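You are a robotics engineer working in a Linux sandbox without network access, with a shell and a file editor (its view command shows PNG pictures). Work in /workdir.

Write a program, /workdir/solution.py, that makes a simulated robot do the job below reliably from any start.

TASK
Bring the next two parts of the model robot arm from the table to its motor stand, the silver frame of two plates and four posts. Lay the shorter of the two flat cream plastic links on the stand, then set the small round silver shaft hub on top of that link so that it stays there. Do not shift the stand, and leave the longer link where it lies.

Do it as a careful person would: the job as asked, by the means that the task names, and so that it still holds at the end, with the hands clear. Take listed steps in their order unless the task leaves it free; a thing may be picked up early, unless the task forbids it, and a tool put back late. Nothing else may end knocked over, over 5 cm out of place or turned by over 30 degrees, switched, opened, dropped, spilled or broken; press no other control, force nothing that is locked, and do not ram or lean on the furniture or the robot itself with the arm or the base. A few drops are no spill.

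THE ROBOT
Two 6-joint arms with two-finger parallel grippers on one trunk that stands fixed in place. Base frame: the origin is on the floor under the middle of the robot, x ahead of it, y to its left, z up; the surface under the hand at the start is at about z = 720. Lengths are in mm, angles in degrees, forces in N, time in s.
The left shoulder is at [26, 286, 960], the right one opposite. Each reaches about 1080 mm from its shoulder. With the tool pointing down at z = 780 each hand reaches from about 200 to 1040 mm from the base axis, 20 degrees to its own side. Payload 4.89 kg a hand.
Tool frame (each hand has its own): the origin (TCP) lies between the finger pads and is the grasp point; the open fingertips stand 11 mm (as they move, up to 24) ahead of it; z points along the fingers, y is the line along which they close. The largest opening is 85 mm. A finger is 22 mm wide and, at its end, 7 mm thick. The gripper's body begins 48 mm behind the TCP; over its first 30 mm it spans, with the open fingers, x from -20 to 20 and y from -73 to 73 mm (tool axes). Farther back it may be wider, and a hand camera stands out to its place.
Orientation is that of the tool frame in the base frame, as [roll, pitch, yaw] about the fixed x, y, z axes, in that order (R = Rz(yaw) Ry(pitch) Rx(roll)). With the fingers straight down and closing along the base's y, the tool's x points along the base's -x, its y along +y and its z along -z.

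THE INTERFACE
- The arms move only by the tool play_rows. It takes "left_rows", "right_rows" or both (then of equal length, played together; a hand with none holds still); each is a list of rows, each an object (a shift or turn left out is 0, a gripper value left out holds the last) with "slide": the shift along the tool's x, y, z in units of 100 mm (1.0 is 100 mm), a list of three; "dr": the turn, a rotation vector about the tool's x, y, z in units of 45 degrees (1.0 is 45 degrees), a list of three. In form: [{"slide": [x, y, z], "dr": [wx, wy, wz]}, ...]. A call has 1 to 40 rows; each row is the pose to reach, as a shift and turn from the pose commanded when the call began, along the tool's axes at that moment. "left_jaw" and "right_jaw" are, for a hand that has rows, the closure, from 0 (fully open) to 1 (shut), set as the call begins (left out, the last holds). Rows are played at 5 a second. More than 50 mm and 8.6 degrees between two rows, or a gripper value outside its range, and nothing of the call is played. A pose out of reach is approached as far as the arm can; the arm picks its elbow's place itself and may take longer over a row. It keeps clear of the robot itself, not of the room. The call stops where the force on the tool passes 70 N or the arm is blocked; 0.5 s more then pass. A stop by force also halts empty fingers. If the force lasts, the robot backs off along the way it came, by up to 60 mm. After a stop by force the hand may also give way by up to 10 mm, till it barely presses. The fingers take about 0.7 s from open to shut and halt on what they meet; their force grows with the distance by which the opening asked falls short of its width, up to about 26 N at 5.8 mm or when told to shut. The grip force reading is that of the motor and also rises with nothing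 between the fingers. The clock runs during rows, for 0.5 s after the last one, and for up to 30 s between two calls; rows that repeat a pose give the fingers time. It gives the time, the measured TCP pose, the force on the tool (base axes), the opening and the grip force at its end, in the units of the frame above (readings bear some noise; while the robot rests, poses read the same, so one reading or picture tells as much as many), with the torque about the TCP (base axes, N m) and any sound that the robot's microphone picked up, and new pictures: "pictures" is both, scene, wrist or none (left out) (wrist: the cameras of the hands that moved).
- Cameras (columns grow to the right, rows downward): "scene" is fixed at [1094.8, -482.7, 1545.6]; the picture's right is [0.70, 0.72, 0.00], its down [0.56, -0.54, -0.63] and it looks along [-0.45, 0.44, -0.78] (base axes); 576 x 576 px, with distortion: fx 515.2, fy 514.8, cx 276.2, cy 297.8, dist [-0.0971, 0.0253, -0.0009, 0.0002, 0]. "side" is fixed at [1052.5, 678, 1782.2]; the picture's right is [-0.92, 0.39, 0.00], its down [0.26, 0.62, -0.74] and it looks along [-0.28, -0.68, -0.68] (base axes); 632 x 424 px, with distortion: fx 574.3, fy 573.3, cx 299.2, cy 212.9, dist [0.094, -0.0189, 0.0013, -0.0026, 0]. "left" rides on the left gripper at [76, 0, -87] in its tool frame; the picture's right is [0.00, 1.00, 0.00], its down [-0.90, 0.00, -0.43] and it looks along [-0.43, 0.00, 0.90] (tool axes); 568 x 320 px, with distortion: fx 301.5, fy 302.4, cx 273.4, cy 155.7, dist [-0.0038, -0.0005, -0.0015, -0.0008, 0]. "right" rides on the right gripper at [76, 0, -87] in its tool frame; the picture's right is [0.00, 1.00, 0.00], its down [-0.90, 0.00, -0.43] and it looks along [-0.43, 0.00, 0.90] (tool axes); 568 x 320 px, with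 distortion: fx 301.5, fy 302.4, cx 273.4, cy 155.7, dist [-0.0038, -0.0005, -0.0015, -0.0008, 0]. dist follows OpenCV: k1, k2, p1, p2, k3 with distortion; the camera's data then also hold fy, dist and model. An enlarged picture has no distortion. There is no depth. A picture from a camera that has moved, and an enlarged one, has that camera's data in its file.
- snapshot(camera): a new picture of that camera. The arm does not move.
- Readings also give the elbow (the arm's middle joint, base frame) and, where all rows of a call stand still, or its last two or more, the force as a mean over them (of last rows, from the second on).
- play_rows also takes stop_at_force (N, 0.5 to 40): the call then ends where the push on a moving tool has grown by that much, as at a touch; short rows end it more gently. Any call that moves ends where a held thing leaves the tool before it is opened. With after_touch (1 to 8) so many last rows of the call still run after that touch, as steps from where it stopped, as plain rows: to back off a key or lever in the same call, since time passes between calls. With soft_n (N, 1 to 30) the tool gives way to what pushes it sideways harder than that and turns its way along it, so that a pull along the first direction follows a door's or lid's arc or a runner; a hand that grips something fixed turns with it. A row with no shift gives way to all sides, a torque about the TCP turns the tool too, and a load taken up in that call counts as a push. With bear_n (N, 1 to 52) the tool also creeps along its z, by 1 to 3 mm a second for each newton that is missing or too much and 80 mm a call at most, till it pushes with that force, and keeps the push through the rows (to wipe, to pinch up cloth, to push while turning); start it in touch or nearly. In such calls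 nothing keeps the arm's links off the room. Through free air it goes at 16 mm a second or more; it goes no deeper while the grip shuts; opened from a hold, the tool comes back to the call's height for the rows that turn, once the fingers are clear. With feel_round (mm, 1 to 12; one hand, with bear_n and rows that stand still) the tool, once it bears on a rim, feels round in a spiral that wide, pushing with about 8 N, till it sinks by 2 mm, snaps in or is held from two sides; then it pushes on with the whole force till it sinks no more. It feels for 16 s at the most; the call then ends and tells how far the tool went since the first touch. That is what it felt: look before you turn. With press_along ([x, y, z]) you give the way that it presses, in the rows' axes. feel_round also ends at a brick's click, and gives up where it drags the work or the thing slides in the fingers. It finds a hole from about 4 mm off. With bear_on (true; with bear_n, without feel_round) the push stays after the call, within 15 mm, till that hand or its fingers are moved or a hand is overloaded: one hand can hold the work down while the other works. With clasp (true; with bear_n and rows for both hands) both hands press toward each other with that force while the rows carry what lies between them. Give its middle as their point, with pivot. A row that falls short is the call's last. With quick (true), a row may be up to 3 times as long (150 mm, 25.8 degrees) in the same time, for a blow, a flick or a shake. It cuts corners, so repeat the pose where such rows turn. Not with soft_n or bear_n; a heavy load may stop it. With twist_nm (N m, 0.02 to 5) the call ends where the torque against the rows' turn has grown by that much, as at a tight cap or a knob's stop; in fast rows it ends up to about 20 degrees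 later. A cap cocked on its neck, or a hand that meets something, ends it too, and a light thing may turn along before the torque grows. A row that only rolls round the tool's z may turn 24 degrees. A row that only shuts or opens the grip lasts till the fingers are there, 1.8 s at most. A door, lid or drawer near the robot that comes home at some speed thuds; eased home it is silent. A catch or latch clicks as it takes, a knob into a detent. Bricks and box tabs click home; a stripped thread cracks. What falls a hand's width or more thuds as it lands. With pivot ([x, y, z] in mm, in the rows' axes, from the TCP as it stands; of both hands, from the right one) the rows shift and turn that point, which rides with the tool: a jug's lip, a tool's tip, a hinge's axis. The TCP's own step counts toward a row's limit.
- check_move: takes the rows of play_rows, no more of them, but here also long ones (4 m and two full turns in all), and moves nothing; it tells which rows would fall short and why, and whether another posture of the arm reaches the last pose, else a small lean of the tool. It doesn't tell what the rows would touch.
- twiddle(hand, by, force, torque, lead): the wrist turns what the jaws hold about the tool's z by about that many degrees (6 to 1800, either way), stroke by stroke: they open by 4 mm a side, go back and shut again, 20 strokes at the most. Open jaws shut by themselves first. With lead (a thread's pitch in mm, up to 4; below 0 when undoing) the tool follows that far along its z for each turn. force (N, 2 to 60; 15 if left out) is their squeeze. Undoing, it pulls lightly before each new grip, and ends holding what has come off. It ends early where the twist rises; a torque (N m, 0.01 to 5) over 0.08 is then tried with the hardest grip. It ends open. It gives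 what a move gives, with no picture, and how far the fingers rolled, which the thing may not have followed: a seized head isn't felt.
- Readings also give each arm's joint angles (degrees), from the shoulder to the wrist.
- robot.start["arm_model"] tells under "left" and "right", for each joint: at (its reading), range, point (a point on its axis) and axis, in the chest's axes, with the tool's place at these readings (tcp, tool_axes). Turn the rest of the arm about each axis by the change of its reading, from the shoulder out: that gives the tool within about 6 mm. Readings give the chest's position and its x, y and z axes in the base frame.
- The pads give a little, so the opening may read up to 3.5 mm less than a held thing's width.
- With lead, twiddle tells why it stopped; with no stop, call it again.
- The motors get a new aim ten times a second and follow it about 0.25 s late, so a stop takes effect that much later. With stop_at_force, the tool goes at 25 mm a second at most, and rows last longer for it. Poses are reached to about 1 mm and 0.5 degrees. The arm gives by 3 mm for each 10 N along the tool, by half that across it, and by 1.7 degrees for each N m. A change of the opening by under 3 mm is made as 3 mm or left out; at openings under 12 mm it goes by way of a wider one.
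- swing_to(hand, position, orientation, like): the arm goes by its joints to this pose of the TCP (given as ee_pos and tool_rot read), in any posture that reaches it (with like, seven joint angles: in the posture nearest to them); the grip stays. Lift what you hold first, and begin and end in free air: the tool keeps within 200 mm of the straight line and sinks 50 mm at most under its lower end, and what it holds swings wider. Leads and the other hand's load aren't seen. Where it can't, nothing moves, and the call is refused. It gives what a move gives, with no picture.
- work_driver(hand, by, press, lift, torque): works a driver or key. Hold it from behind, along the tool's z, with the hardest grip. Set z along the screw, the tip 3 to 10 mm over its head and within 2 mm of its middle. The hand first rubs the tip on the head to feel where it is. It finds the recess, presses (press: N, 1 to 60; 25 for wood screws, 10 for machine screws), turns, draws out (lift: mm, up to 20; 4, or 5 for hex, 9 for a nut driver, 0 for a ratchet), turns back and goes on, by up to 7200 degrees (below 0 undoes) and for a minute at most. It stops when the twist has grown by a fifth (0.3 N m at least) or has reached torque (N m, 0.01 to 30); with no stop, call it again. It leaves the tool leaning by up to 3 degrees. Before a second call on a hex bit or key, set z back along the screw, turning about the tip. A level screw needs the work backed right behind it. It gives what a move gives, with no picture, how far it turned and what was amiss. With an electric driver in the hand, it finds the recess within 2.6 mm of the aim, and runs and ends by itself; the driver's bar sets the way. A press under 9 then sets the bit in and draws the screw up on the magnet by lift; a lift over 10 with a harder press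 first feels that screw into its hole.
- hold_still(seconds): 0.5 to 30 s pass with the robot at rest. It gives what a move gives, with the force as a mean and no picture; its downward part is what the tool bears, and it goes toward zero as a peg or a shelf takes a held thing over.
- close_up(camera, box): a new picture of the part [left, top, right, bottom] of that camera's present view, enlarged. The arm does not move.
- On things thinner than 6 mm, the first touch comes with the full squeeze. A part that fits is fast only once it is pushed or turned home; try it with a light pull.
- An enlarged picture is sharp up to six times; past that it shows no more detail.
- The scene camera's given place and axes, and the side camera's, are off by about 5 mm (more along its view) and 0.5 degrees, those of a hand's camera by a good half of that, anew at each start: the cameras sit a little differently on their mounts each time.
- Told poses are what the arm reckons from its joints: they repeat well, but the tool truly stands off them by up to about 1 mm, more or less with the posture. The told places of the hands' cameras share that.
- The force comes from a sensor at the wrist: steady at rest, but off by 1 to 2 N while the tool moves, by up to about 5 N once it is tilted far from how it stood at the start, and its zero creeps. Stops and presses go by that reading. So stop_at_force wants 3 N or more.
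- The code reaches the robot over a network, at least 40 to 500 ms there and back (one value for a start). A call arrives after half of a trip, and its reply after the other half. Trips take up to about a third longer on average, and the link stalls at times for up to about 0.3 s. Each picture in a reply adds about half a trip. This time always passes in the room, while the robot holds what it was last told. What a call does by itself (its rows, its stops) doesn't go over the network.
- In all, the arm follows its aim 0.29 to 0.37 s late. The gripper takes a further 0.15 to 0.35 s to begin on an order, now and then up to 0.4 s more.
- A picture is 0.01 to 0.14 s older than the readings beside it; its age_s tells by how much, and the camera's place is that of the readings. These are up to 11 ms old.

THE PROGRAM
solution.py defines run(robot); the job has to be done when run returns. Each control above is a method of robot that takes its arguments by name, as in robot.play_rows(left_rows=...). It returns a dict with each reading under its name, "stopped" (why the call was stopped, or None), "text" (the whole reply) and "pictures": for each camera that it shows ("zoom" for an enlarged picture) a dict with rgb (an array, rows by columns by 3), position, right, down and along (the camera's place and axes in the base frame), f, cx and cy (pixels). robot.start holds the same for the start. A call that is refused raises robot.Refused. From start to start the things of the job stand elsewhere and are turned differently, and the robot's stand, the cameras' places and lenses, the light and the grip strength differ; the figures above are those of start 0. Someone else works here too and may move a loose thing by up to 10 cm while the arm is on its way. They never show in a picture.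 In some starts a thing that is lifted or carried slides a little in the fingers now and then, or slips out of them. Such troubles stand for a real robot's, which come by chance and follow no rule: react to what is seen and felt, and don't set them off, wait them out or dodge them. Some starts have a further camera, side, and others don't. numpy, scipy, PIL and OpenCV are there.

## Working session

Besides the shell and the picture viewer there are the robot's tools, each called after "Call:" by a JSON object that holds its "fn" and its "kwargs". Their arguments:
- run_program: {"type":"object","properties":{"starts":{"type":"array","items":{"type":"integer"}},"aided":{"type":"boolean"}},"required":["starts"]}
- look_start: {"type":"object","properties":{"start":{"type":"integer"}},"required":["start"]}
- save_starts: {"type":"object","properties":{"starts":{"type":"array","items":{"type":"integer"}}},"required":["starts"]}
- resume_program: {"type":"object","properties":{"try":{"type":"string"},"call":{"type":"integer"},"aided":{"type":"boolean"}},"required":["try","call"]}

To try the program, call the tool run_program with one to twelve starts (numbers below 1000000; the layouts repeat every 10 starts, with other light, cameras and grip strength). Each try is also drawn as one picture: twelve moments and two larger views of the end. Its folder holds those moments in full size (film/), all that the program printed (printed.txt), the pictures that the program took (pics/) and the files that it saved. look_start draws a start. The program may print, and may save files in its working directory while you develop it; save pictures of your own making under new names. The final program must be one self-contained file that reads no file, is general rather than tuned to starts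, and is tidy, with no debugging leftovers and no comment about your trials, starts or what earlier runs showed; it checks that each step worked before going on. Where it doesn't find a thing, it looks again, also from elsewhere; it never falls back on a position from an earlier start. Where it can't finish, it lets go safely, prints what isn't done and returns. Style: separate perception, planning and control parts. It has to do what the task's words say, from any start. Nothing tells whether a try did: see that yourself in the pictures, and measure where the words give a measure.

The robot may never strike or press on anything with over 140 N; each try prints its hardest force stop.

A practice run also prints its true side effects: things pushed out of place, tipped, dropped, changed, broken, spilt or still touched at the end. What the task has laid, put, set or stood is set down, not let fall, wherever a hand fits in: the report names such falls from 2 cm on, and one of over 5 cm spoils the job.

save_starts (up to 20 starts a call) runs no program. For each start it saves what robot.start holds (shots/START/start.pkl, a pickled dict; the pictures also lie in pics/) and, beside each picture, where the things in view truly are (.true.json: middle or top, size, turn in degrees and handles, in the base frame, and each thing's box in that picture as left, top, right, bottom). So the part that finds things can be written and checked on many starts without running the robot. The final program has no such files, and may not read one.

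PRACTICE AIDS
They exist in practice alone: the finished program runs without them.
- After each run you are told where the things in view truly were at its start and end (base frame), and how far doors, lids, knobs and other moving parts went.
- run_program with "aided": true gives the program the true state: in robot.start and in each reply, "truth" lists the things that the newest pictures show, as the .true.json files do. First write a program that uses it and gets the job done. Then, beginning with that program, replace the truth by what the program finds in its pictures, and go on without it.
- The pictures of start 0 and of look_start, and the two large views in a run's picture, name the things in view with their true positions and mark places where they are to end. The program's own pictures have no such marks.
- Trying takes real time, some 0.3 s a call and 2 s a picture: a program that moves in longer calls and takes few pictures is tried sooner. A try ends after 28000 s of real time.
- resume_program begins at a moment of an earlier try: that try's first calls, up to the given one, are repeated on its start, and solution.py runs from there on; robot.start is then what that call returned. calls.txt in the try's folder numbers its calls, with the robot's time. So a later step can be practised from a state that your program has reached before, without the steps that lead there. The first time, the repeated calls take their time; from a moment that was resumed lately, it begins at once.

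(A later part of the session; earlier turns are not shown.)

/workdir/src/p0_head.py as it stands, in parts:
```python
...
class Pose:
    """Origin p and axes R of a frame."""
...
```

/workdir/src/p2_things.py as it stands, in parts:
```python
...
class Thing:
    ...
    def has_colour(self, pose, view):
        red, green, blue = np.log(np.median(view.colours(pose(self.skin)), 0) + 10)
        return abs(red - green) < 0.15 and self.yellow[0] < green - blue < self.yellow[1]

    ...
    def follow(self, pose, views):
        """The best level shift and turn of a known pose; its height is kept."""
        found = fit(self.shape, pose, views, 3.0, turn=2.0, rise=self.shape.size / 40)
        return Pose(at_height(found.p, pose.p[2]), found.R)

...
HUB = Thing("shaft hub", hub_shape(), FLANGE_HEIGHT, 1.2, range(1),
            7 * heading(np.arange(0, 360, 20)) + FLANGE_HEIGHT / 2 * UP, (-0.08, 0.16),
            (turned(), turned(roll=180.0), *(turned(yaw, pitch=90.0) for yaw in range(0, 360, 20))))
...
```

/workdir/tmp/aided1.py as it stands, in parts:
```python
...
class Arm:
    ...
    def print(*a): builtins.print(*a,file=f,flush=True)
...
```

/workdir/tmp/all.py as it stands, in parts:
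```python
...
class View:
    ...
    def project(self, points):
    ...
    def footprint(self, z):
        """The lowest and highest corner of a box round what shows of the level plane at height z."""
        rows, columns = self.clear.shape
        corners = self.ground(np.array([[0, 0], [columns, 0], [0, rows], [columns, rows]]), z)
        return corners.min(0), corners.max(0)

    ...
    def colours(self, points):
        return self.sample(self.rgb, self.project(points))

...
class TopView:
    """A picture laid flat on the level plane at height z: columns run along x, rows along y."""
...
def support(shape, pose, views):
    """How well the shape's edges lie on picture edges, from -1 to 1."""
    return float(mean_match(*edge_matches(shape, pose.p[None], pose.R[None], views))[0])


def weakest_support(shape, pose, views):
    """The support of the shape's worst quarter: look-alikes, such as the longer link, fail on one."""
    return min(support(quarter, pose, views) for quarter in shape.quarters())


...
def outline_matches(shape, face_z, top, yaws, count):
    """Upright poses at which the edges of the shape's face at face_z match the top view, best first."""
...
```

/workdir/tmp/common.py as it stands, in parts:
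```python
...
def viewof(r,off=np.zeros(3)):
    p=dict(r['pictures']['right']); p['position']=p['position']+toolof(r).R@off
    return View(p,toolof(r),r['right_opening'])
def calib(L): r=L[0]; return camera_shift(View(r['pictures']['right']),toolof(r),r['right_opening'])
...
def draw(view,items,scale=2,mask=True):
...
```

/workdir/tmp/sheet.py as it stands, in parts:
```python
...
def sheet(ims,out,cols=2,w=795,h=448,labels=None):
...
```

```bash
cd /workdir && cut -c1-190 runs/008_start28/trace.txt | grep -v -E "snapshot|close_up" | awk 'NR>45' | head -150
```

```text
    delivery az65 lean35 (0.2s)
29 49.7 find/examine/move [ 593.1 -177.6  831.4] 50 25 -0 w 85.1 Fz -0.4 corner 816.8  
31 51.9 find/examine/move [ 738.  -300.3  834. ] 50 25 -0 w 85.1 Fz -0.7 corner 819.4  
    recognise short link None (0.2s)
33 54.6 look_at_table/look_at/move [ 706.9 -264.7  992.1] 90 25 0 w 85.1 Fz 0.1 corner 977.5  
    sightings short link z720 [ 622.7 -223.9  720. ] y62 t0.0 s0.79 w0.71 (0.3s)
35 57.2 find/examine/move [ 523.5 -282.5  833.3] 90 25 0 w 85.1 Fz 0.7 corner 818.7  
37 59.5 find/examine/move [ 713.4 -283.3  834.2] 90 25 -0 w 85.1 Fz 0.5 corner 819.7  
    recognise short link [ 623.1 -223.9  720. ] y62 t0.0 s0.79 w0.75 (0.2s)
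    delivery az50 lean35 (0.2s)
    grasp deliver w44 az62 lean35 cant0 sink4.1 (0.2s)
39 62.1 bring/pick/move [ 605.2 -257.4  820.1] 62 35 -0 w 64.0 Fz -0.3 corner 799.0  
40 65.1 bring/pick/feel [ 605.2 -257.   770.3] 62 35 -0 w 64.0 Fz -0.3 corner 749.2  
    track short link [ 622.8 -223.7  720. ] y62 t0.0 s0.86 w0.85 (0.0s)
42 67.9 bring/pick/feel [ 605.1 -256.8  741.2] 62 35 -0 w 64.0 Fz 0.5 corner 720.1 stopped in row 9 (right hand): the force on the tool changed by as much as  
43 68.9 bring/pick/move [ 604.9 -257.1  744.2] 62 35 0 w 64.0 Fz -0.5 corner 723.1  
44 71.2 bring/pick/grip [ 604.6 -256.9  744.4] 62 35 0 w 44.1 Fz -0.3 corner 719.9  
     TRUE short link [623.0, -223.0, 729.0] 62.0 0 [720.0, 737.0]
45 72.4 pick/rise/move [ 604.4 -256.8  769. ] 62 35 0 w 44.1 Fz -1.2 corner 744.5  
     TRUE short link [622.0, -223.0, 753.0] 62.0 0 [744.0, 762.0]
    check_load True [ 622.2 -223.1  744.8] y62 t0.4 (0.1s)
47 76.5 bring/deliver/move [ 968.4 -206.3  923.5] 65 35 -0 w 44.1 Fz -0.5 corner 899.0  
     TRUE short link [985.0, -172.0, 905.0] 65.0 4 [893.0, 917.0]
    check_load True [ 984.7 -172.1  896.4] y65 t3.4 (0.1s)
    track motor stand [ 996.6 -145.6  879. ] y82 t0.0 s0.79 w0.00 (0.0s)
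49 77.8 deliver/set_down/move [ 982.8 -175.9  918.3] 65 35 0 w 44.1 Fz -0.3 corner 893.8  
     TRUE short link [999.0, -141.0, 900.0] 65.0 4 [888.0, 912.0]
50 80.8 deliver/set_down/feel [ 982.6 -176.   903.6] 65 35 0 w 44.1 Fz 0.5 corner 879.1 stopped in row 11 (right hand): the force on the tool changed by as much as 
     TRUE short link [999.0, -142.0, 887.0] 65.0 0 [879.0, 896.0]
51 82.3 deliver/set_down/release [ 982.6 -176.   903.6] 65 35 0 w 60.8 Fz -0.2 corner 881.8  
52 83.6 set_down/rise/move [ 982.6 -175.6  939.1] 65 35 0 w 60.8 Fz -0.4 corner 917.3  
    delivery az65 lean35 (0.2s)
53 85.5 look_over_stand/look_at/move [ 962.3 -185.8 1006.4] 50 25 0 w 85.1 Fz -1.1 corner 991.8  
    track motor stand [ 996.6 -146.7  879. ] y82 t0.0 s0.86 w0.75 (0.0s)
    sightings short link z879 [ 998.6 -142.   879. ] y65 t0.0 s0.71 w0.64 (0.3s)
55 87.5 part_on_stand/examine/move [ 889.6 -129.   993. ] 50 25 0 w 85.1 Fz -0.7 corner 978.4  
57 89.6 part_on_stand/examine/move [1008.1 -256.9  992.9] 35 25 -0 w 85.1 Fz -0.7 corner 978.3  
    recognise short link [ 998.5 -142.3  879. ] y65 t0.0 s0.73 w0.68 (0.2s)
    sightings shaft hub z896  (0.2s)
    sightings shaft hub z888  (0.2s)
    sightings shaft hub z879  (0.2s)
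    delivery az50 lean25 (0.1s)
59 94.0 find/examine/move [818.1  76.2 831.6] 35 25 -0 w 85.1 Fz -0.8 corner 817.0  
61 97.0 find/examine/move [922.2 -83.8 887. ] 35 25 -0 w 85.1 Fz -0.7 corner 872.4  
    recognise shaft hub [912.3  29.4 727.7] y10 t92.7 s0.44 w0.38 (1.3s)
    grasp put aside w20 az42 lean25 cant-0 sink9.7 (0.0s)
63 101.0 bring/pick/move [907.2  24.9 819.7] 41 25 1 w 33.6 Fz -0.7 corner 793.8  
64 103.4 bring/pick/feel [906.6  25.3 788.7] 42 25 -0 w 33.2 Fz 0.1 corner 762.7 stopped in row 9 (right hand): the force on the tool changed by as much as  
65 104.7 recover/rise/move [907.2  24.9 818.2] 42 25 -0 w 33.6 Fz -1.0 corner 792.3  
    recover RECOVERED from something is in the way of the fingers at the shaft hub (0.0s)
66 107.6 find/examine/move [807.6  63.1 832.7] 42 25 0 w 85.1 Fz -0.6 corner 818.2  
68 111.1 find/examine/move [904.8 -82.8 831.6] 27 25 0 w 85.1 Fz -1.0 corner 817.0  
    recognise shaft hub None (1.2s)
70 115.5 look_at_table/look_at/move [895.  -32.5 992. ] 75 25 -0 w 85.1 Fz -0.2 corner 977.5  
    sightings shaft hub z720  (0.2s)
72 119.2 look_at_table/look_at/move [ 618.6 -394.7  992.2] 90 25 0 w 85.1 Fz 0.4 corner 977.6  
    sightings shaft hub z720  (0.2s)
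74 121.6 look_at_table/look_at/move [ 621.2 -164.5  992.5] 90 25 0 w 85.1 Fz 0.3 corner 978.0  
    sightings shaft hub z720  (0.2s)
76 124.0 look_at_table/look_at/move [620.8  64.2 992.8] 90 25 -0 w 85.1 Fz 0.2 corner 978.2  
    sightings shaft hub z720 [914.1  26.7 720. ] y-7 t0.0 s0.46 w0.45; [890.  45. 720.] y10 t0.0 s0.51 w0.39; [890.   45.1 720. ] y-5 t0.0 s0.51 w0.37 (0.2s)
78 127.0 find/examine/move [819.1 -23.6 831.2] 90 25 -0 w 85.1 Fz 0.2 corner 816.6  
80 130.1 find/examine/move [971.3 -70.7 900.4] 60 26 -2 w 86.5 Fz 18.9 corner 886.3  
     TRUE short link [1000.0, -142.0, 888.0] 67.0 1 [879.0, 897.0]
81 131.4 recover/rise/move [969.4 -70.2 916.8] 60 25 -0 w 85.1 Fz -0.8 corner 902.2  
     TRUE short link [1000.0, -142.0, 887.0] 67.0 0 [879.0, 896.0]
82 132.7 recover/rise/move [969.4 -70.1 946.5] 60 25 -0 w 85.1 Fz -0.7 corner 931.9  
    recover RECOVERED from the arm didn't get to where it should (0.0s)
83 135.5 find/examine/move [800.   29.8 833. ] 60 25 0 w 85.1 Fz -0.1 corner 818.4  
85 138.6 find/examine/move [962.9 -71.6 895.3] 60 25 -1 w 86.1 Fz 8.0 corner 881.1  
     TRUE short link [1000.0, -142.0, 888.0] 68.0 1 [879.0, 897.0]
     TRUE short link [1000.0, -142.0, 888.0] 68.0 3 [878.0, 898.0]
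    recognise shaft hub None (1.2s)
87 141.8 look_at_table/look_at/move [896.  -32.6 987.7] 75 25 1 w 85.1 Fz 0.1 corner 973.2  
     TRUE short link [1000.0, -142.0, 887.0] 68.0 0 [879.0, 896.0]
    sightings shaft hub z720 [1120.3 -104.   720. ] y0 t0.0 s0.46 w0.33 (0.2s)
89 145.0 find/examine/move [ 984.7 -147.3  959. ] 60 35 0 w 85.1 Fz -0.8 corner 943.7  
91 147.4 find/examine/move [1043.3 -258.1  938.4] 30 45 0 w 85.1 Fz -1.4 corner 922.9  
    recognise shaft hub None (1.3s)
93 153.2 look_at_table/look_at/move [ 620.4 -394.6  993.3] 90 25 0 w 85.1 Fz 0.8 corner 978.8  
    sightings shaft hub z720 [ 934.5 -347.7  720. ] y1 t0.0 s0.43 w0.32 (0.2s)
95 156.1 find/examine/move [ 839.2 -397.2  830.7] 90 25 0 w 85.1 Fz 0.5 corner 816.1  
97 158.4 find/examine/move [ 991.1 -440.4  830.5] 60 25 0 w 85.1 Fz -0.5 corner 815.9  
    recognise shaft hub None (1.4s)
99 163.6 look_at_table/look_at/move [ 618.9 -164.5  990.7] 90 25 -0 w 85.1 Fz 0.3 corner 976.2  
    sightings shaft hub z720  (0.2s)
101 166.0 look_at_table/look_at/move [619.6  65.5 992.9] 90 25 0 w 85.1 Fz 0.3 corner 978.3  
    sightings shaft hub z720 [913.5  26.3 720. ] y6 t0.0 s0.51 w0.42; [890.5  44.9 720. ] y5 t0.0 s0.49 w0.37; [920.5  18.7 720. ] y6 t0.0 s0.43 w0.31; [896.9  39.2 720. ] y5 t0.0 s0.43 w0.3
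103 169.0 find/examine/move [819.1 -26.9 831. ] 90 25 -0 w 85.1 Fz 0.6 corner 816.5  
105 172.1 find/examine/move [970.6 -70.  900.1] 60 26 -2 w 86.8 Fz 19.1 corner 886.2  
     TRUE short link [1001.0, -141.0, 890.0] 70.0 7 [878.0, 902.0]
106 173.4 recover/rise/move [969.  -69.3 916.9] 60 25 0 w 85.1 Fz -0.4 corner 902.3  
     TRUE short link [1001.0, -142.0, 887.0] 69.0 0 [879.0, 896.0]
107 174.7 recover/rise/move [969.1 -69.4 946.6] 60 25 0 w 85.1 Fz -0.1 corner 932.0  
    recover RECOVERED from the arm didn't get to where it should (0.0s)
108 177.5 find/examine/move [800.1  28.1 832.7] 60 25 0 w 85.1 Fz -0.6 corner 818.1  
110 180.5 find/examine/move [963.6 -70.5 895.4] 60 25 -1 w 86.1 Fz 8.8 corner 881.2  
     TRUE short link [1002.0, -142.0, 888.0] 70.0 1 [879.0, 897.0]
     TRUE short link [1001.0, -142.0, 889.0] 70.0 3 [878.0, 899.0]
    recognise shaft hub None (1.3s)
112 183.8 look_at_table/look_at/move [895.7 -32.8 987.2] 75 25 1 w 85.1 Fz 0.2 corner 972.7  
     TRUE short link [1002.0, -142.0, 887.0] 70.0 0 [879.0, 896.0]
    sightings shaft hub z720  (0.2s)
114 187.5 look_at_table/look_at/move [ 619.4 -395.3  990.7] 90 25 -0 w 85.1 Fz 0.5 corner 976.1  
    sightings shaft hub z720 [ 934.6 -347.5  720. ] y4 t0.0 s0.43 w0.33 (0.2s)
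116 190.1 find/examine/move [ 840.3 -397.5  830.4] 90 25 0 w 85.1 Fz 0.7 corner 815.8  
118 192.3 find/examine/move [ 992.  -438.6  830.8] 60 25 0 w 85.1 Fz -0.3 corner 816.2  
    recognise shaft hub None (1.2s)
120 197.4 look_at_table/look_at/move [ 619.8 -164.3  990.7] 90 25 0 w 85.1 Fz 0.4 corner 976.2  
    sightings shaft hub z720  (0.2s)
122 199.8 look_at_table/look_at/move [620.4  65.  992.3] 90 25 -0 w 85.1 Fz 0.7 corner 977.7  
    sightings shaft hub z720 [890.6  45.  720. ] y-5 t0.0 s0.50 w0.38; [889.7  45.1 720. ] y10 t0.0 s0.50 w0.33 (0.2s)
124 202.2 find/examine/move [795.6  -5.4 830.7] 90 25 -0 w 85.1 Fz 0.8 corner 816.1  
126 206.4 find/examine/move [894.5 -62.6 830.9] 30 25 0 w 85.1 Fz -1.0 corner 816.3  
    recognise shaft hub None (1.2s)
128 211.1 find/examine/move [786.7  76.7 829.4] 45 25 0 w 85.1 Fz -0.7 corner 814.9  
130 214.5 find/examine/move [893.4 -62.8 831.3] 30 25 -0 w 85.1 Fz -0.6 corner 816.7  
    recognise shaft hub None (1.2s)
132 221.9 look_at_table/look_at/move [624.3  99.3 991.9] 180 25 -0 w 85.1 Fz 1.9 corner 977.4  
    sightings shaft hub z720 [515.7 -12.9 720. ] y-4 t0.0 s0.65 w0.63 (0.2s)
134 224.9 find/examine/move [ 458.9 -104.7  831.7] 120 25 0 w 85.1 Fz 2.2 corner 817.1  
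136 227.2 find/examine/move [623.1  -9.  830.4] 120 25 -0 w 85.1 Fz 1.3 corner 815.9  
    recognise shaft hub [517.3 -12.  720. ] y0 t0.0 s0.65 w0.63 (1.1s)
    grasp deliver w20 az220 lean25 cant-0 sink3.6 (0.0s)
138 232.5 bring/pick/move [517.9 -11.8 822. ] 220 25 0 w 40.1 Fz 1.4 corner 796.7  
139 235.5 bring/pick/feel [518.8 -10.7 772.7] 220 25 -0 w 40.1 Fz 1.5 corner 747.4  
    track shaft hub [516.2 -11.8 720. ] y5 t0.0 s0.71 w0.64 (0.0s)
141 238.3 bring/pick/feel [516.9 -11.2 745.3] 220 25 0 w 40.1 Fz 2.1 corner 720.0 stopped in row 9 (right hand): the force on the tool changed by as much as  
142 239.2 bring/pick/move [516.9 -11.  746.9] 220 25 0 w 40.1 Fz 1.5 corner 721.6  
143 240.9 bring/pick/grip [517.  -11.  746.9] 220 25 0 w 19.2 Fz 1.4 corner 720.1  
     TRUE shaft hub [516.0, -11.0, 726.0] 30.0 0 [720.0, 732.0]
144 242.2 pick/rise/move [517.4 -11.  772. ] 220 25 0 w 19.2 Fz 1.0 corner 745.2  
     TRUE shaft hub [517.0, -11.0, 751.0] 30.0 0 [745.0, 757.0]
    check_load True [515.9 -10.8 745.1] y5 t0.0 (0.0s)
146 251.0 bring/deliver/move [ 845.5 -122.5  939.6] 50 25 0 w 19.2 Fz -0.5 corner 912.8  
     TRUE shaft hub [846.0, -122.0, 914.0] -139.0 1 [908.0, 921.0]
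147 252.8 bring/deliver/move [ 975.9 -167.8  940.7] 50 25 0 w 19.2 Fz -0.5 corner 913.9  
     TRUE shaft hub [977.0, -167.0, 915.0] -139.0 1 [909.0, 922.0]
    check_load True [ 977.8 -166.2  913.8] y-164 t0.1 (0.0s)
    track short link [1001.6 -142.2  879. ] y70 t0.0 s0.70 w0.13 (0.0s)
149 253.8 deliver/set_down/move [ 988.3 -174.   932.7] 50 25 0 w 19.2 Fz -0.5 corner 905.8  
     TRUE shaft hub [989.0, -174.0, 908.0] -140.0 1 [901.0, 914.0]
150 255.8 deliver/set_down/feel [ 988.  -174.1  927.2] 50 25 0 w 19.2 Fz 0.5 corner 900.4 stopped in row 7 (right hand): the force on the tool changed by as much as  
     TRUE shaft hub [989.0, -174.0, 902.0] -139.0 0 [896.0, 908.0]
151 257.4 deliver/set_down/release [ 988.  -174.1  927.2] 50 25 0 w 35.1 Fz -0.5 corner 901.4  
152 258.7 set_down/rise/move [ 988.1 -174.1  961.6] 50 25 0 w 35.1 Fz -1.1 corner 935.8  
    delivery az65 lean35 (0.2s)
153 260.8 look_over_stand/look_at/move [ 962.6 -187.4 1007.5] 50 25 -0 w 85.1 Fz -0.7 corner 992.9  
    track motor stand [ 996.4 -146.5  879. ] y82 t0.0 s0.86 w0.77 (0.0s)
    track short link [1000.8 -142.9  879. ] y70 t0.0 s0.53 w0.39 (0.0s)
```

```bash
cd /workdir && cut -c1-220 runs/008_start28/trace.txt | grep -v -E "snapshot|close_up" | awk 'NR<=45'; cat runs/008_start28/printed.txt; ls runs/008_start28 runs/008_start28/pics | head -30
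```

```text
1 2.9 park_left_arm [ 528.1 -285.2 1042.2] 180 -0 0 w 85.1 Fz -0.4 corner 1031.3  
     TRUE short link [624.0, -209.0, 728.0] 52.0 0 [720.0, 737.0]
     TRUE motor stand [997.0, -146.0, 799.0] -98.0 0 [720.0, 879.0]
     TRUE shaft hub [517.0, -12.0, 726.0] 30.0 0 [720.0, 732.0]
2 6.7 look_at_table/look_at/move [ 620.  -394.8  991.5] 90 25 0 w 85.1 Fz 0.6 corner 976.9  
4 9.0 look_at_table/look_at/move [ 619.8 -165.3  991.9] 90 25 -0 w 85.1 Fz 0.4 corner 977.3  
6 11.3 look_at_table/look_at/move [619.3  64.9 992.6] 90 25 -0 w 85.1 Fz -0.1 corner 978.0  
    sightings short link z720 [ 624.1 -209.6  720. ] y52 t0.0 s0.80 w0.74 (0.4s)
    sightings short link z720 [ 624.2 -209.5  720. ] y52 t0.0 s0.82 w0.72 (0.3s)
    sightings short link z720  (0.3s)
    sightings shaft hub z720 [ 935.2 -347.6  720. ] y-1 t0.0 s0.44 w0.33 (0.2s)
    sightings shaft hub z720 [ 650.5 -175.8  720. ] y2 t0.0 s0.49 w0.36 (0.2s)
    sightings shaft hub z720 [913.2  26.7 720. ] y5 t0.0 s0.50 w0.41; [889.7  45.2 720. ] y-2 t0.0 s0.51 w0.38; [874.2  57.9 720. ] y-0 t0.0 s0.45 w0.31 (0.2s)
8 16.1 look_over_stand/look_at/move [ 937.4 -121.5 1093.6] 45 25 -0 w 85.1 Fz -0.8 corner 1079.0  
    sightings motor stand z879 [ 996.1 -146.7  879. ] y82 t0.0 s0.86 w0.85 (0.6s)
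    delivery az65 lean35 (0.2s)
10 18.5 look_over_stand/look_at/move [ 962.2 -187.5 1007.3] 50 25 -0 w 85.1 Fz -1.0 corner 992.7  
    track motor stand [ 996.6 -146.5  879. ] y82 t0.0 s0.86 w0.76 (0.0s)
    sightings short link z879  (0.3s)
    delivery az65 lean35 (0.2s)
12 23.1 find/examine/move [ 512.3 -193.7  834.7] 50 25 -0 w 85.1 Fz -0.4 corner 820.1  
14 25.4 find/examine/move [ 659.3 -316.6  833.4] 50 25 0 w 85.1 Fz -0.7 corner 818.8  
    recognise short link [ 624.  -209.9  720. ] y52 t0.0 s0.78 w0.73 (0.2s)
    delivery az50 lean35 (0.2s)
    grasp deliver w38 az52 lean35 cant0 sink4.1 (0.2s)
16 27.7 bring/pick/move [ 619.1 -216.4  820.4] 52 35 -0 w 58.0 Fz -0.7 corner 798.1  
17 30.6 bring/pick/feel [ 618.9 -216.3  771.5] 52 35 -0 w 58.0 Fz -0.2 corner 749.2  
    track short link [ 624.1 -209.2  720. ] y52 t0.0 s0.82 w0.75 (0.1s)
19 33.4 bring/pick/feel [ 618.6 -215.8  742.2] 52 35 0 w 58.3 Fz 0.4 corner 719.9 stopped in row 9 (right hand): the force on the tool changed by as much as  
20 34.4 bring/pick/move [ 618.3 -215.9  745.2] 52 35 -0 w 58.3 Fz -0.6 corner 722.9  
21 36.8 bring/pick/grip [ 618.3 -215.9  745.6] 52 35 -0 w 38.4 Fz -0.8 corner 720.5  
     TRUE short link [624.0, -209.0, 729.0] 52.0 0 [720.0, 737.0]
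22 37.9 pick/rise/move [ 618.9 -215.8  769.9] 52 35 0 w 38.4 Fz -1.0 corner 744.8  
     TRUE short link [624.0, -209.0, 753.0] 52.0 0 [744.0, 762.0]
     TRUE short link [624.0, -209.0, 753.0] 52.0 0 [745.0, 762.0]
    check_load True [ 624.2 -208.8  744.4] y52 t1.3 (0.1s)
24 39.9 bring/deliver/move [ 694.  -208.4  845.1] 65 35 0 w 14.8 Fz 0.3 corner 818.6 stopped in row 7 (right hand): the held thing left the tool; the commanded  thud
     TRUE short link [623.0, -224.0, 728.0] 62.0 0 [720.0, 737.0]
25 41.3 bring/deliver/move [ 694.2 -208.3  845. ] 65 35 0 w 0.0 Fz 0.0 corner 818.7  
26 42.6 recover/rise/move [ 694.4 -208.1  874.9] 65 35 0 w 0.0 Fz -0.8 corner 848.6  
    recover RECOVERED from the part slipped out of the fingers (0.0s)
    delivery az65 lean35 (0.2s)
27 45.5 look_over_stand/look_at/move [ 962.8 -186.5 1007.1] 50 25 0 w 85.1 Fz -0.4 corner 992.6  
    track motor stand [ 996.4 -146.4  879. ] y82 t0.0 s0.85 w0.74 (0.1s)
    sightings short link z879  (0.3s)
Trying again: the part slipped out of the fingers.
Trying again: something is in the way of the fingers at the shaft hub.
Trying again: the arm didn't get to where it should.
Trying again: the arm didn't get to where it should.
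Trying again: the arm didn't get to where it should.
Trying again: the arm didn't get to where it should.
Done: the short link lies on the stand and the shaft hub stands on it.
runs/008_start28:
calls.txt
film
film.png
log.pkl
pics
printed.txt
solution.py
trace.txt

runs/008_start28/pics:
000_left.json
000_left.png
000_right.json
000_right.png
000_scene.json
000_scene.png
000_side.json
000_side.png
004_right.json
004_right.png
006_right.json
006_right.png
008_right.json
008_right.png
011_right.json
011_right.png
013_right.json
013_right.png
016_zoom.json
```

```bash
cd /workdir && cat tmp/common.py tmp/show.py tmp/sheet.py tmp/ed.py
```

```text
import sys,pickle,glob,time,numpy as np,cv2
sys.path.insert(0,'/workdir/tmp')
from sheet import sheet
src=''.join(open(f).read() for f in sorted(glob.glob('/workdir/src/p*.py')))
open('/workdir/tmp/all.py','w').write(src); exec(compile(src,'/workdir/tmp/all.py','exec'))
np.set_printoptions(precision=1,suppress=True)
def toolof(r): return Pose(np.array(r['right_ee_pos']),Rotation.from_euler('xyz',r['right_tool_rot'],degrees=True).as_matrix())
def viewof(r,off=np.zeros(3)):
    p=dict(r['pictures']['right']); p['position']=p['position']+toolof(r).R@off
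    return View(p,toolof(r),r['right_opening'])
def calib(L): r=L[0]; return camera_shift(View(r['pictures']['right']),toolof(r),r['right_opening'])
def truthof(r,name):
    t=[t for t in r['truth'] if t['name']==name]
    if not t: return None
    t=t[0]; c=np.array(t['centre'],float)
    if name=='motor stand': return Pose(at_height(c,879),turned(t['yaw']))
    if t['tilt']>20: return None
    return Pose(at_height(c,t['foot_top_z'][0]),turned(t['yaw']))
def draw(view,items,scale=2,mask=True):
    im=view.rgb[:,:,::-1].astype(np.uint8).copy()
    if mask: im[view.clear==0]=im[view.clear==0]//2+np.array([0,0,60],np.uint8)
    im=cv2.resize(im,None,fx=scale,fy=scale,interpolation=cv2.INTER_CUBIC)
    for shape,pose,col in items:
        eye=pose.inverse()(view.position); P,_,A,B,K=shape.samples
        facing=sum((f@eye>np.sum(f*P,1)).astype(int) for f in (A,B))
        sh=K[np.arange(len(facing)),facing]>0
        for u in (view.project(pose(P[sh]))+.5)*scale-.5: cv2.circle(im,tuple(np.clip(u*8,-9999,99999).round().astype(int)),10,col,-1,cv2.LINE_AA,3)
    return im
import pickle,sys,cv2
sys.path.insert(0,'tmp')
from sheet import sheet
run=sys.argv[1]; pat=sys.argv[2].split(',') if len(sys.argv)>2 else ['']
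L=pickle.load(open(f'runs/{run}/log.pkl','rb'))
ims=[];lab=[]
for r in L:
    if 'right' in r['pictures'] and any(p in r['tag'] for p in pat):
        ims.append(r['pictures']['right']['rgb'][:,:,::-1]); lab.append(r['tag'])
sheet(ims,'tmp/a.png',4,426,240,lab)
import cv2,numpy as np,sys
def sheet(ims,out,cols=2,w=795,h=448,labels=None):
    T=[]
    for k,i in enumerate(ims):
        s=min(w/i.shape[1],h/i.shape[0]); j=cv2.resize(i,None,fx=s,fy=s,interpolation=cv2.INTER_CUBIC if s>1 else cv2.INTER_AREA)
        t=np.zeros((h,w,3),np.uint8); j=j[:h,:w]; t[:j.shape[0],:j.shape[1]]=j
        if labels: cv2.putText(t,str(labels[k]),(4,16),0,0.55,(0,255,255),2)
        T.append(t)
    while len(T)%cols: T.append(np.zeros((h,w,3),np.uint8))
    cv2.imwrite(out,np.vstack([np.hstack(T[i:i+cols]) for i in range(0,len(T),cols)]))
if __name__=='__main__':
    out,cols,w,h=sys.argv[1],*map(int,sys.argv[2:5])
    fs=sys.argv[5:]
    sheet([cv2.imread(f) for f in fs],out,cols,w,h,[f.split('/')[1][-9:]+' '+f.split('/')[-1][:-4] for f in fs])
def sub(f,*pairs):
    f='/workdir/'+f; s=open(f).read()
    for a,b in pairs:
        assert s.count(a)>=1,(f,a)
        s=s.replace(a,b)
    open(f,'w').write(s)
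def between(f,a,b,new):
    f='/workdir/'+f; s=open(f).read(); i=s.index(a); j=s.index(b,i) if b else len(s)
    open(f,'w').write(s[:i]+new+s[j:])
```

```bash
cd /workdir && cat > tmp/t9.py <<'E'
exec(open('/workdir/tmp/common.py').read())
L=pickle.load(open('runs/008_start28/log.pkl','rb'))
ims=[]
for c in (3,5,7,133):
    r=L[c-1]; v=viewof(r)
    ims.append(draw(v,[(HUB.shape,Pose(np.array([517.,-12,720]),np.eye(3)),(0,0,255))],1))
for c in (60,62):
    r=L[c-1]; ims.append(r['pictures']['zoom']['rgb'][:,:,::-1])
sheet(ims,'tmp/a.png',2,700,394)
E
python3 tmp/t9.py
```

```text
(no output)
```

View /workdir/tmp/a.png

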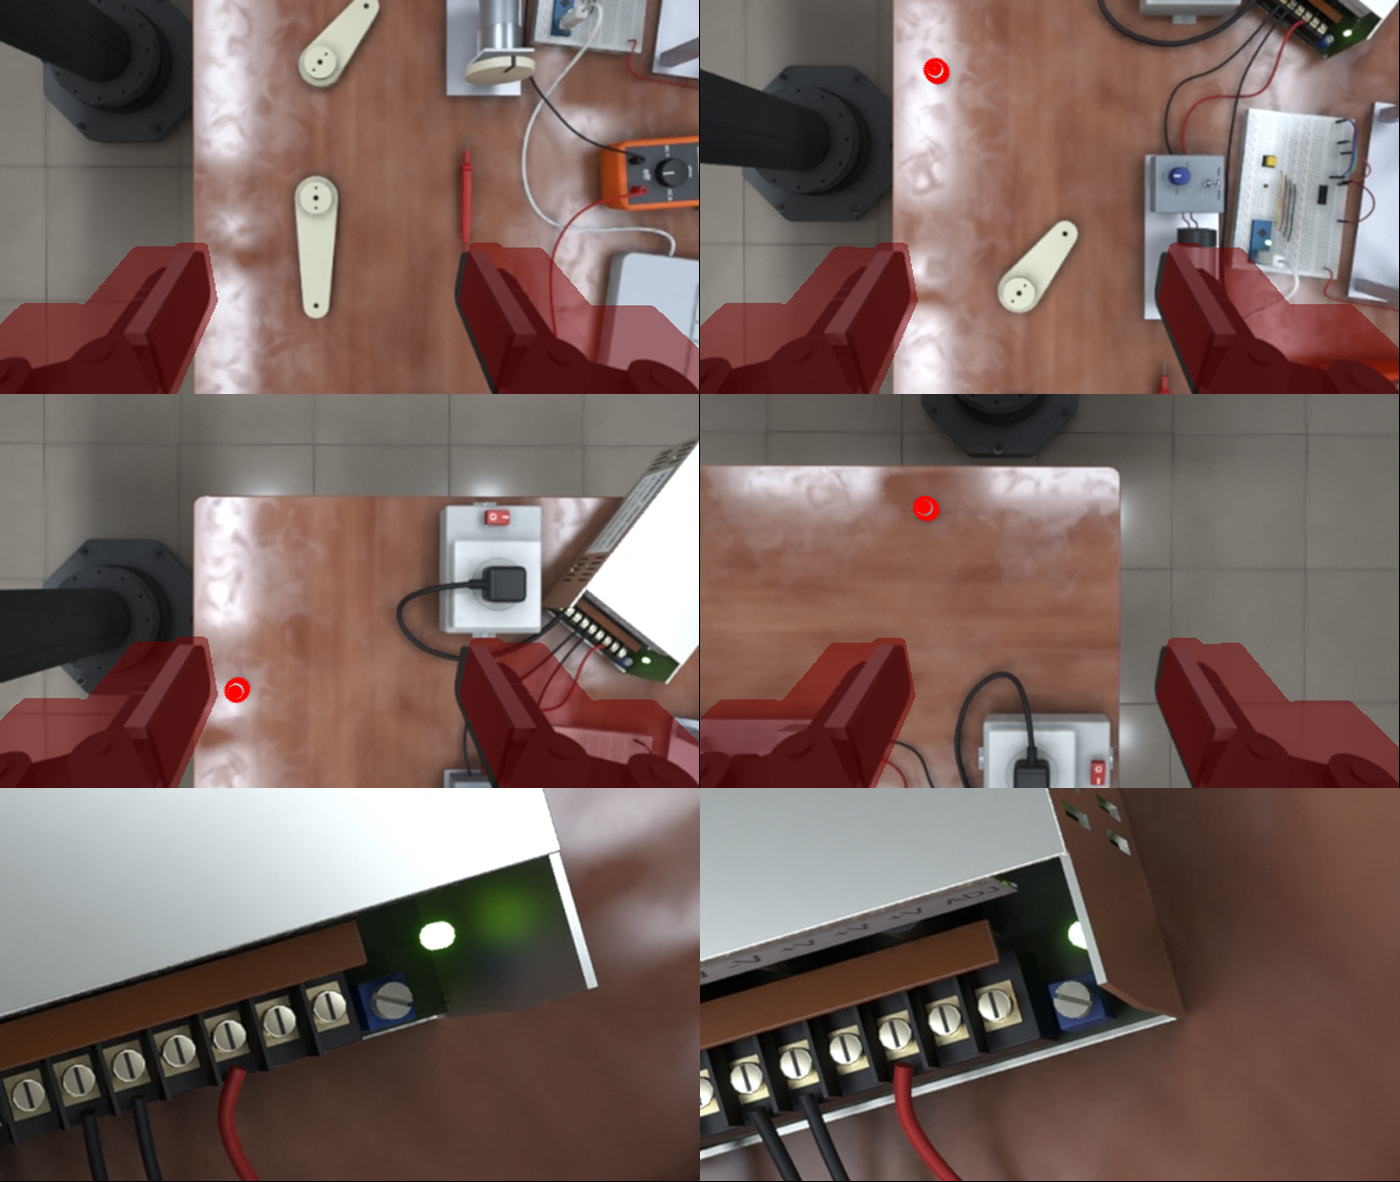

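```bash
cd /workdir && cat > tmp/t9.py <<'E'
exec(open('/workdir/tmp/common.py').read())
L=pickle.load(open('runs/008_start28/log.pkl','rb'))
ims=[]
P=Pose(np.array([517.,-12,720]),np.eye(3))
for c in (5,7,133):
    r=L[c-1]; v=viewof(r,calib([r]))
    u=v.project(P.p[None])[0].round().astype(int)
    ims.append(cv2.resize(r['pictures']['right']['rgb'][max(0,u[1]-30):u[1]+30,u[0]-30:u[0]+30,::-1],None,fx=6,fy=6,interpolation=cv2.INTER_CUBIC))
    q=HUB.follow(P,[v]); print(q.p,support(HUB.shape,q,[v]),weakest_support(HUB.shape,q,[v]),HUB.has_colour(q,v),np.median(v.colours(q(HUB.skin)),0))
    top = TopView(v, 728, *v.footprint(728), HUB.cell)
    print([p.p for p in outline_matches(HUB.shape, 8, top, HUB.yaws, 20)])
for c in (135,137):
    r=L[c-1]; ims.append(r['pictures']['zoom']['rgb'][:,:,::-1])
sheet(ims,'tmp/a.png',3,480,360)
E
python3 tmp/t9.py
```

```text
[516.7 -12.7 720. ] 0.43232794402900754 0.32404253224004775 True [238.9 245.5 248.8]
[array([ 767.6, -117.8,  720. ]), array([ 854. , -171.8,  720. ]), array([921.2,  17.8, 720. ]), array([ 860. , -102.2,  720. ]), array([ 797.6, -163.4,  720. ]), array([ 652.4, -173. ,  720. ]), array([910.4,  34.6, 720. ]), array([ 927.2, -234.2,  720. ]), array([834.8,  34.6, 720. ]), array([ 916.4, -137. ,  720. ]), array([964.4,  39.4, 720. ]), array([863.6,  19. , 720. ]), array([941.6,  25. , 720. ]), array([ 797.6, -181.4,  720. ]), array([977.6, -50.6, 720. ]), array([ 773.6, -181.4,  720. ]), array([850.4,  -9.8, 720. ]), array([842., -23., 720.]), array([839.6,  40.6, 720. ]), array([520.4, -15.8, 720. ])]
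[516.2 -13.4 720. ] 0.4221786528275729 0.34112956836619246 True [198.8 209.3 214.6]
[array([911.1,  27.5, 720. ]), array([776.7, 164.3, 720. ]), array([788.7, 164.3, 720. ]), array([895.5,  40.7, 720. ]), array([920.7,  21.5, 720. ]), array([516.3, -13.3, 720. ]), array([889.5,  45.5, 720. ]), array([871.5,  58.7, 720. ]), array([491.1, -62.5, 720. ]), array([879.9,  52.7, 720. ]), array([699.9,  62.3, 720. ]), array([849.9,  45.5, 720. ]), array([941.1,  13.1, 720. ]), array([903.9,  34.7, 720. ]), array([841.5,  63.5, 720. ]), array([865.5,  64.7, 720. ]), array([698.7,  69.5, 720. ]), array([878.7, 177.5, 720. ]), array([499.5,  88.7, 720. ]), array([507.9, -31.3, 720. ])]
[516.2 -13.9 720. ] 0.6310852523855172 0.5779928663063852 True [146.7 151.7 155.1]
[array([517. , -12.6, 720. ]), array([778.6, 165. , 720. ]), array([791.8, 165. , 720. ]), array([699.4,  66.6, 720. ]), array([493. , -41.4, 720. ]), array([484.6, -77.4, 720. ]), array([496.6,  89.4, 720. ]), array([493. ,  65.4, 720. ]), array([483.4, 177. , 720. ]), array([753.4,  83.4, 720. ]), array([739. ,  36.6, 720. ]), array([748.6, 195. , 720. ]), array([745. , 168.6, 720. ]), array([753.4, 131.4, 720. ]), array([735.4, 107.4, 720. ]), array([524.2, -13.8, 720. ]), array([753.4, 108.6, 720. ]), array([709. , 196.2, 720. ]), array([496.6, 167.4, 720. ]), array([753.4,  59.4, 720. ])]
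```

View /workdir/tmp/a.png

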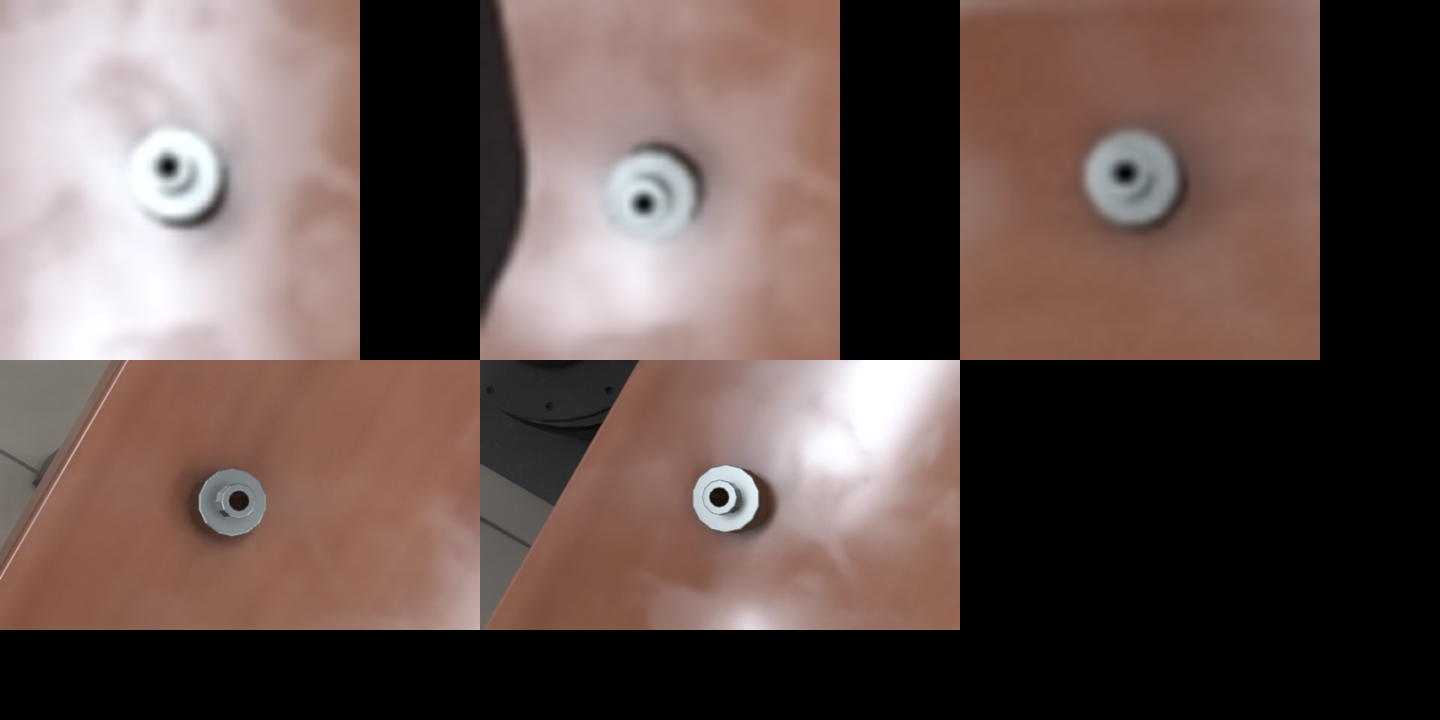

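```bash
cd /workdir && cut -c1-175 runs/008_start21/trace.txt | grep -E "TRUE|left the tool|recover |grasp|recognise|deliver/move|check_load|set_down/feel|bring/pick/grip" | cut -c1-150 | head -120; echo; cut -c1-200 runs/008_start25/trace.txt | grep -E "sightings|recognise|track"
```

```text
     TRUE short link [552.0, 68.0, 728.0] -61.0 0 [720.0, 737.0]
     TRUE motor stand [997.0, -46.0, 799.0] -98.0 0 [720.0, 879.0]
     TRUE shaft hub [515.0, -59.0, 726.0] 30.0 0 [720.0, 732.0]
    recognise short link [552.6  68.2 720. ] y-61 t0.0 s0.76 w0.71 (0.2s)
    grasp deliver w38 az119 lean45 cant-0 sink4.1 (0.4s)
21 40.8 bring/pick/grip [554.3  61.8 744.4] 119 45 -0 w 37.9 Fz 2.3 corner 720.4  
     TRUE short link [551.0, 68.0, 729.0] -61.0 0 [720.0, 737.0]
     TRUE short link [551.0, 68.0, 754.0] -61.0 0 [745.0, 762.0]
    check_load True [550.5  68.  744.6] y-61 t0.2 (0.1s)
24 45.6 bring/deliver/move [613.   41.9 779.1] 65 45 0 w 5.5 Fz 1.4 corner 753.9 stopped in row 13 (right hand): the held thing left the tool; the com
     TRUE short link [578.0, 72.0, 728.0] -105.0 0 [720.0, 737.0]
25 47.1 bring/deliver/move [613.   41.9 779.2] 65 45 0 w 0.0 Fz 1.9 corner 754.2  
    recover RECOVERED from the part slipped out of the fingers (0.0s)
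    recognise short link None (0.2s)
    recognise short link [579.   72.2 720. ] y-105 t0.0 s0.75 w0.72 (0.2s)
    grasp deliver w38 az81 lean45 cant-0 sink4.1 (0.4s)
44 81.2 bring/pick/grip [578.1  65.7 744.1] 81 45 0 w 38.4 Fz 2.7 corner 720.1  
     TRUE short link [578.0, 72.0, 729.0] -105.0 0 [720.0, 737.0]
45 82.6 pick/rise/move [577.8  65.4 768.9] 81 45 -0 w 0.0 Fz 1.5 corner 743.8 stopped in row 2 (right hand): the held thing left the tool; the command
     TRUE short link [573.0, 75.0, 728.0] -103.0 0 [720.0, 737.0]
    recover RECOVERED from the part slipped out of the fingers (0.0s)
    recognise short link None (0.2s)
    recognise short link [573.9  75.  720. ] y-103 t0.0 s0.75 w0.73 (0.2s)
    grasp deliver w44 az77 lean45 cant-0 sink4.1 (0.4s)
63 111.0 bring/pick/grip [578.8  98.2 743.5] 77 45 0 w 43.9 Fz 1.1 corner 720.0  
     TRUE short link [573.0, 75.0, 729.0] -103.0 0 [720.0, 737.0]
     TRUE short link [573.0, 75.0, 754.0] -103.0 0 [745.0, 762.0]
    check_load True [573.9  75.3 745.3] y-103 t0.4 (0.1s)
66 114.4 bring/deliver/move [609.5  86.8 843.3] 65 45 -0 w 0.0 Fz 1.9 corner 818.3 stopped in row 6 (right hand): the held thing left the tool; the co
     TRUE short link [611.0, 208.0, 728.0] 157.0 177 [716.0, 739.0]
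67 115.9 bring/deliver/move [609.6  86.6 843.2] 65 45 -0 w 0.0 Fz 1.8 corner 818.2  
     TRUE short link [610.0, 208.0, 727.0] 157.0 174 [713.0, 741.0]
    recover RECOVERED from the part slipped out of the fingers (0.0s)
    recognise short link None (0.2s)
    recognise short link [610.2 208.3 735.8] y157 t174.1 s0.82 w0.76 (0.2s)
    grasp put aside w38 az157 lean25 cant0 sink10.6 (0.3s)
92 160.7 bring/pick/grip [614.7 205.6 745.8] 157 25 0 w 38.9 Fz 4.0 corner 720.4  
     TRUE short link [609.0, 207.0, 750.0] 157.0 174 [736.0, 764.0]
    check_load True [608.5 206.8 759. ] y157 t173.8 (0.1s)
     TRUE short link [628.0, 41.0, 759.0] 97.0 179 [750.0, 768.0]
     TRUE short link [627.0, 41.0, 739.0] 97.0 179 [730.0, 748.0]
97 170.8 put_aside/set_down/feel [628.1  34.4 747.1] 97 31 0 w 38.9 Fz 2.5 corner 721.8 stopped in row 9 (right hand): the force on the tool changed b
     TRUE short link [627.0, 41.0, 729.0] 97.0 179 [720.0, 738.0]
     TRUE short link [627.0, 41.0, 727.0] 96.0 174 [713.0, 741.0]
    recognise short link [627.3  42.5 735.9] y97 t174.3 s0.83 w0.80 (0.2s)
    grasp turn over w44 az97 lean55 cant-1 sink13.0 (0.3s)
109 191.2 bring/pick/grip [632.4  -5.8 742.2] 97 55 -1 w 43.9 Fz 2.9 corner 720.5  
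     TRUE short link [627.0, 42.0, 727.0] 97.0 174 [713.0, 741.0]
     TRUE short link [627.0, 42.0, 751.0] 97.0 174 [738.0, 765.0]
     TRUE short link [627.0, 42.0, 751.0] 97.0 174 [737.0, 765.0]
    check_load True [627.2  42.8 760.5] y96 t174.7 (0.1s)
     TRUE short link [631.0, 2.0, 805.0] -83.0 65 [752.0, 858.0]
     TRUE short link [632.0, 0.0, 773.0] -83.0 64 [720.0, 826.0]
     TRUE short link [628.0, 39.0, 733.0] -83.0 4 [720.0, 745.0]
     TRUE short link [625.0, 40.0, 728.0] -82.0 0 [720.0, 737.0]
    recognise short link [625.   39.8 720. ] y-82 t0.0 s0.76 w0.74 (0.2s)
    grasp deliver w38 az98 lean45 cant-0 sink4.1 (0.3s)
126 226.3 bring/pick/grip [625.5  32.8 744.3] 98 45 -0 w 37.9 Fz 2.6 corner 720.3  
     TRUE short link [625.0, 40.0, 729.0] -82.0 0 [720.0, 737.0]
     TRUE short link [625.0, 40.0, 753.0] -82.0 0 [744.0, 762.0]
    check_load True [625.1  40.3 744.2] y-82 t0.7 (0.1s)
129 230.9 bring/deliver/move [734.9  -4.4 861.5] 65 45 0 w 0.0 Fz 2.2 corner 836.4 stopped in row 11 (right hand): the held thing left the tool; the c
     TRUE short link [692.0, 23.0, 728.0] -114.0 0 [720.0, 737.0]
130 232.3 bring/deliver/move [734.7  -4.1 861.6] 65 45 0 w 0.0 Fz 2.0 corner 836.6  
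    recover RECOVERED from the part slipped out of the fingers (0.0s)
    recognise short link None (0.2s)
    recognise short link [692.7  23.2 720. ] y-114 t0.0 s0.74 w0.71 (0.2s)
    grasp deliver w38 az60 lean45 cant-0 sink4.1 (0.4s)
149 268.8 bring/pick/grip [689.7  18.2 744.1] 60 45 0 w 38.9 Fz 6.6 corner 720.1  
     TRUE short link [693.0, 23.0, 729.0] -114.0 0 [720.0, 737.0]
     TRUE short link [693.0, 22.0, 752.0] -114.0 0 [743.0, 761.0]
    check_load True [693.9  23.  743.1] y-114 t0.2 (0.1s)
152 274.2 bring/deliver/move [978.4 -85.7 921.1] 65 45 -0 w 38.4 Fz 1.6 corner 897.1  
     TRUE short link [982.0, -81.0, 906.0] -109.0 0 [897.0, 915.0]
     TRUE short link [981.0, -81.0, 906.0] -109.0 0 [897.0, 915.0]
    check_load True [982.  -80.5 896.9] y-109 t0.4 (0.1s)
     TRUE short link [995.0, -51.0, 898.0] -109.0 1 [889.0, 907.0]
155 278.3 deliver/set_down/feel [992.5 -54.6 903. ] 65 45 0 w 38.4 Fz 2.8 corner 879.0 stopped in row 9 (right hand): the force on the tool changed by
     TRUE short link [996.0, -50.0, 888.0] -109.0 0 [879.0, 896.0]
     TRUE short link [996.0, -50.0, 887.0] -109.0 0 [879.0, 896.0]
    recognise short link [996.7 -50.  879. ] y-109 t0.0 s0.69 w0.65 (0.2s)
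    recognise shaft hub [516.1 -59.1 720. ] y-0 t0.0 s0.58 w0.53 (1.1s)
    grasp deliver w20 az160 lean45 cant-0 sink3.6 (0.0s)
173 312.4 bring/pick/grip [524.2 -62.9 745.1] 160 44 0 w 19.6 Fz 1.3 corner 719.9  
     TRUE shaft hub [515.0, -60.0, 726.0] 30.0 0 [720.0, 732.0]
     TRUE shaft hub [515.0, -60.0, 752.0] 30.0 0 [746.0, 758.0]
     TRUE shaft hub [515.0, -60.0, 751.0] 30.0 0 [745.0, 757.0]
    check_load True [514.2 -60.5 745.4] y-4 t0.0 (0.0s)
176 321.4 bring/deliver/move [973.4 -84.5 935.9] 55 44 0 w 19.2 Fz 1.7 corner 910.7  
     TRUE shaft hub [979.0, -77.0, 915.0] -71.0 10 [907.0, 924.0]
    check_load True [978.6 -76.5 910.8] y-108 t0.5 (0.0s)
     TRUE shaft hub [1007.0, -19.0, 911.0] -71.0 10 [902.0, 919.0]
179 325.7 deliver/set_down/feel [1001.7  -26.8  924.2] 55 45 -0 w 19.2 Fz 3.1 corner 899.0 stopped in row 8 (right hand): the force on the tool change
     TRUE shaft hub [1007.0, -19.0, 903.0] -71.0 10 [895.0, 912.0]
     TRUE shaft hub [1007.0, -19.0, 902.0] -72.0 0 [896.0, 908.0]
    recognise shaft hub [1008.1  -19.5  896. ] y5 t0.0 s0.51 w0.33 (1.1s)

    sightings short link z720  (0.3s)
    sightings short link z720 [ 601.3 -144.3  720. ] y-127 t0.0 s0.79 w0.72 (0.3s)
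    sightings short link z720  (0.3s)
    sightings shaft hub z720  (0.2s)
    sightings shaft hub z720 [707.7 -13.4 720. ] y-4 t0.0 s0.66 w0.64 (0.2s)
    sightings shaft hub z720 [707.2 -14.8 720. ] y3 t0.0 s0.66 w0.57; [941.6  44.1 720. ] y6 t0.0 s0.54 w0.44; [925.1  56.  720. ] y-2 t0.0 s0.48 w0.40; [965.4  25.7 720. ] y-6 t0.0 s0.42 w0.37 (0.2s)
    sightings motor stand z879 [1046.2 -147.2  879. ] y82 t0.0 s0.77 w0.48 (0.5s)
    track motor stand [1046. -147.  879.] y82 t0.0 s0.88 w0.88 (0.0s)
    sightings short link z879  (0.3s)
    recognise short link [ 600.8 -144.8  720. ] y-127 t0.0 s0.77 w0.71 (0.2s)
    track short link [ 601.  -144.1  720. ] y-127 t0.0 s0.82 w0.31 (0.1s)
    track motor stand [1046.5 -146.6  879. ] y82 t0.0 s0.87 w0.00 (0.0s)
    track motor stand [1046.1 -147.3  879. ] y82 t0.0 s0.88 w0.87 (0.1s)
    sightings short link z879 [1042.7 -151.6  879. ] y-130 t0.0 s0.74 w0.70 (0.3s)
    recognise short link [1042.6 -151.6  879. ] y-130 t0.0 s0.67 w0.57 (0.2s)
    sightings shaft hub z896 [1029.8 -226.2  896. ] y1 t0.0 s0.35 w0.30 (0.2s)
    recognise shaft hub None (1.3s)
    sightings shaft hub z888 [1029.8 -228.5  888. ] y2 t0.0 s0.36 w0.32 (0.2s)
    recognise shaft hub None (1.3s)
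    sightings shaft hub z879  (0.2s)
    recognise shaft hub [707.2 -14.4 720. ] y-2 t0.0 s0.56 w0.50 (1.2s)
    track shaft hub [706.5 -13.6 720. ] y1 t0.0 s0.68 w0.54 (0.0s)
    track short link [1043.3 -151.2  879. ] y-129 t0.0 s0.66 w0.24 (0.0s)
    track motor stand [1045.9 -147.1  879. ] y82 t0.0 s0.88 w0.86 (0.1s)
    track short link [1042.3 -151.6  879. ] y-130 t0.0 s0.55 w0.27 (0.0s)
    sightings shaft hub z896 [1064.3 -126.   896. ] y-6 t0.0 s0.53 w0.44 (0.2s)
    recognise shaft hub [1064.4 -126.6  896. ] y-9 t0.0 s0.49 w0.37 (1.2s)
```

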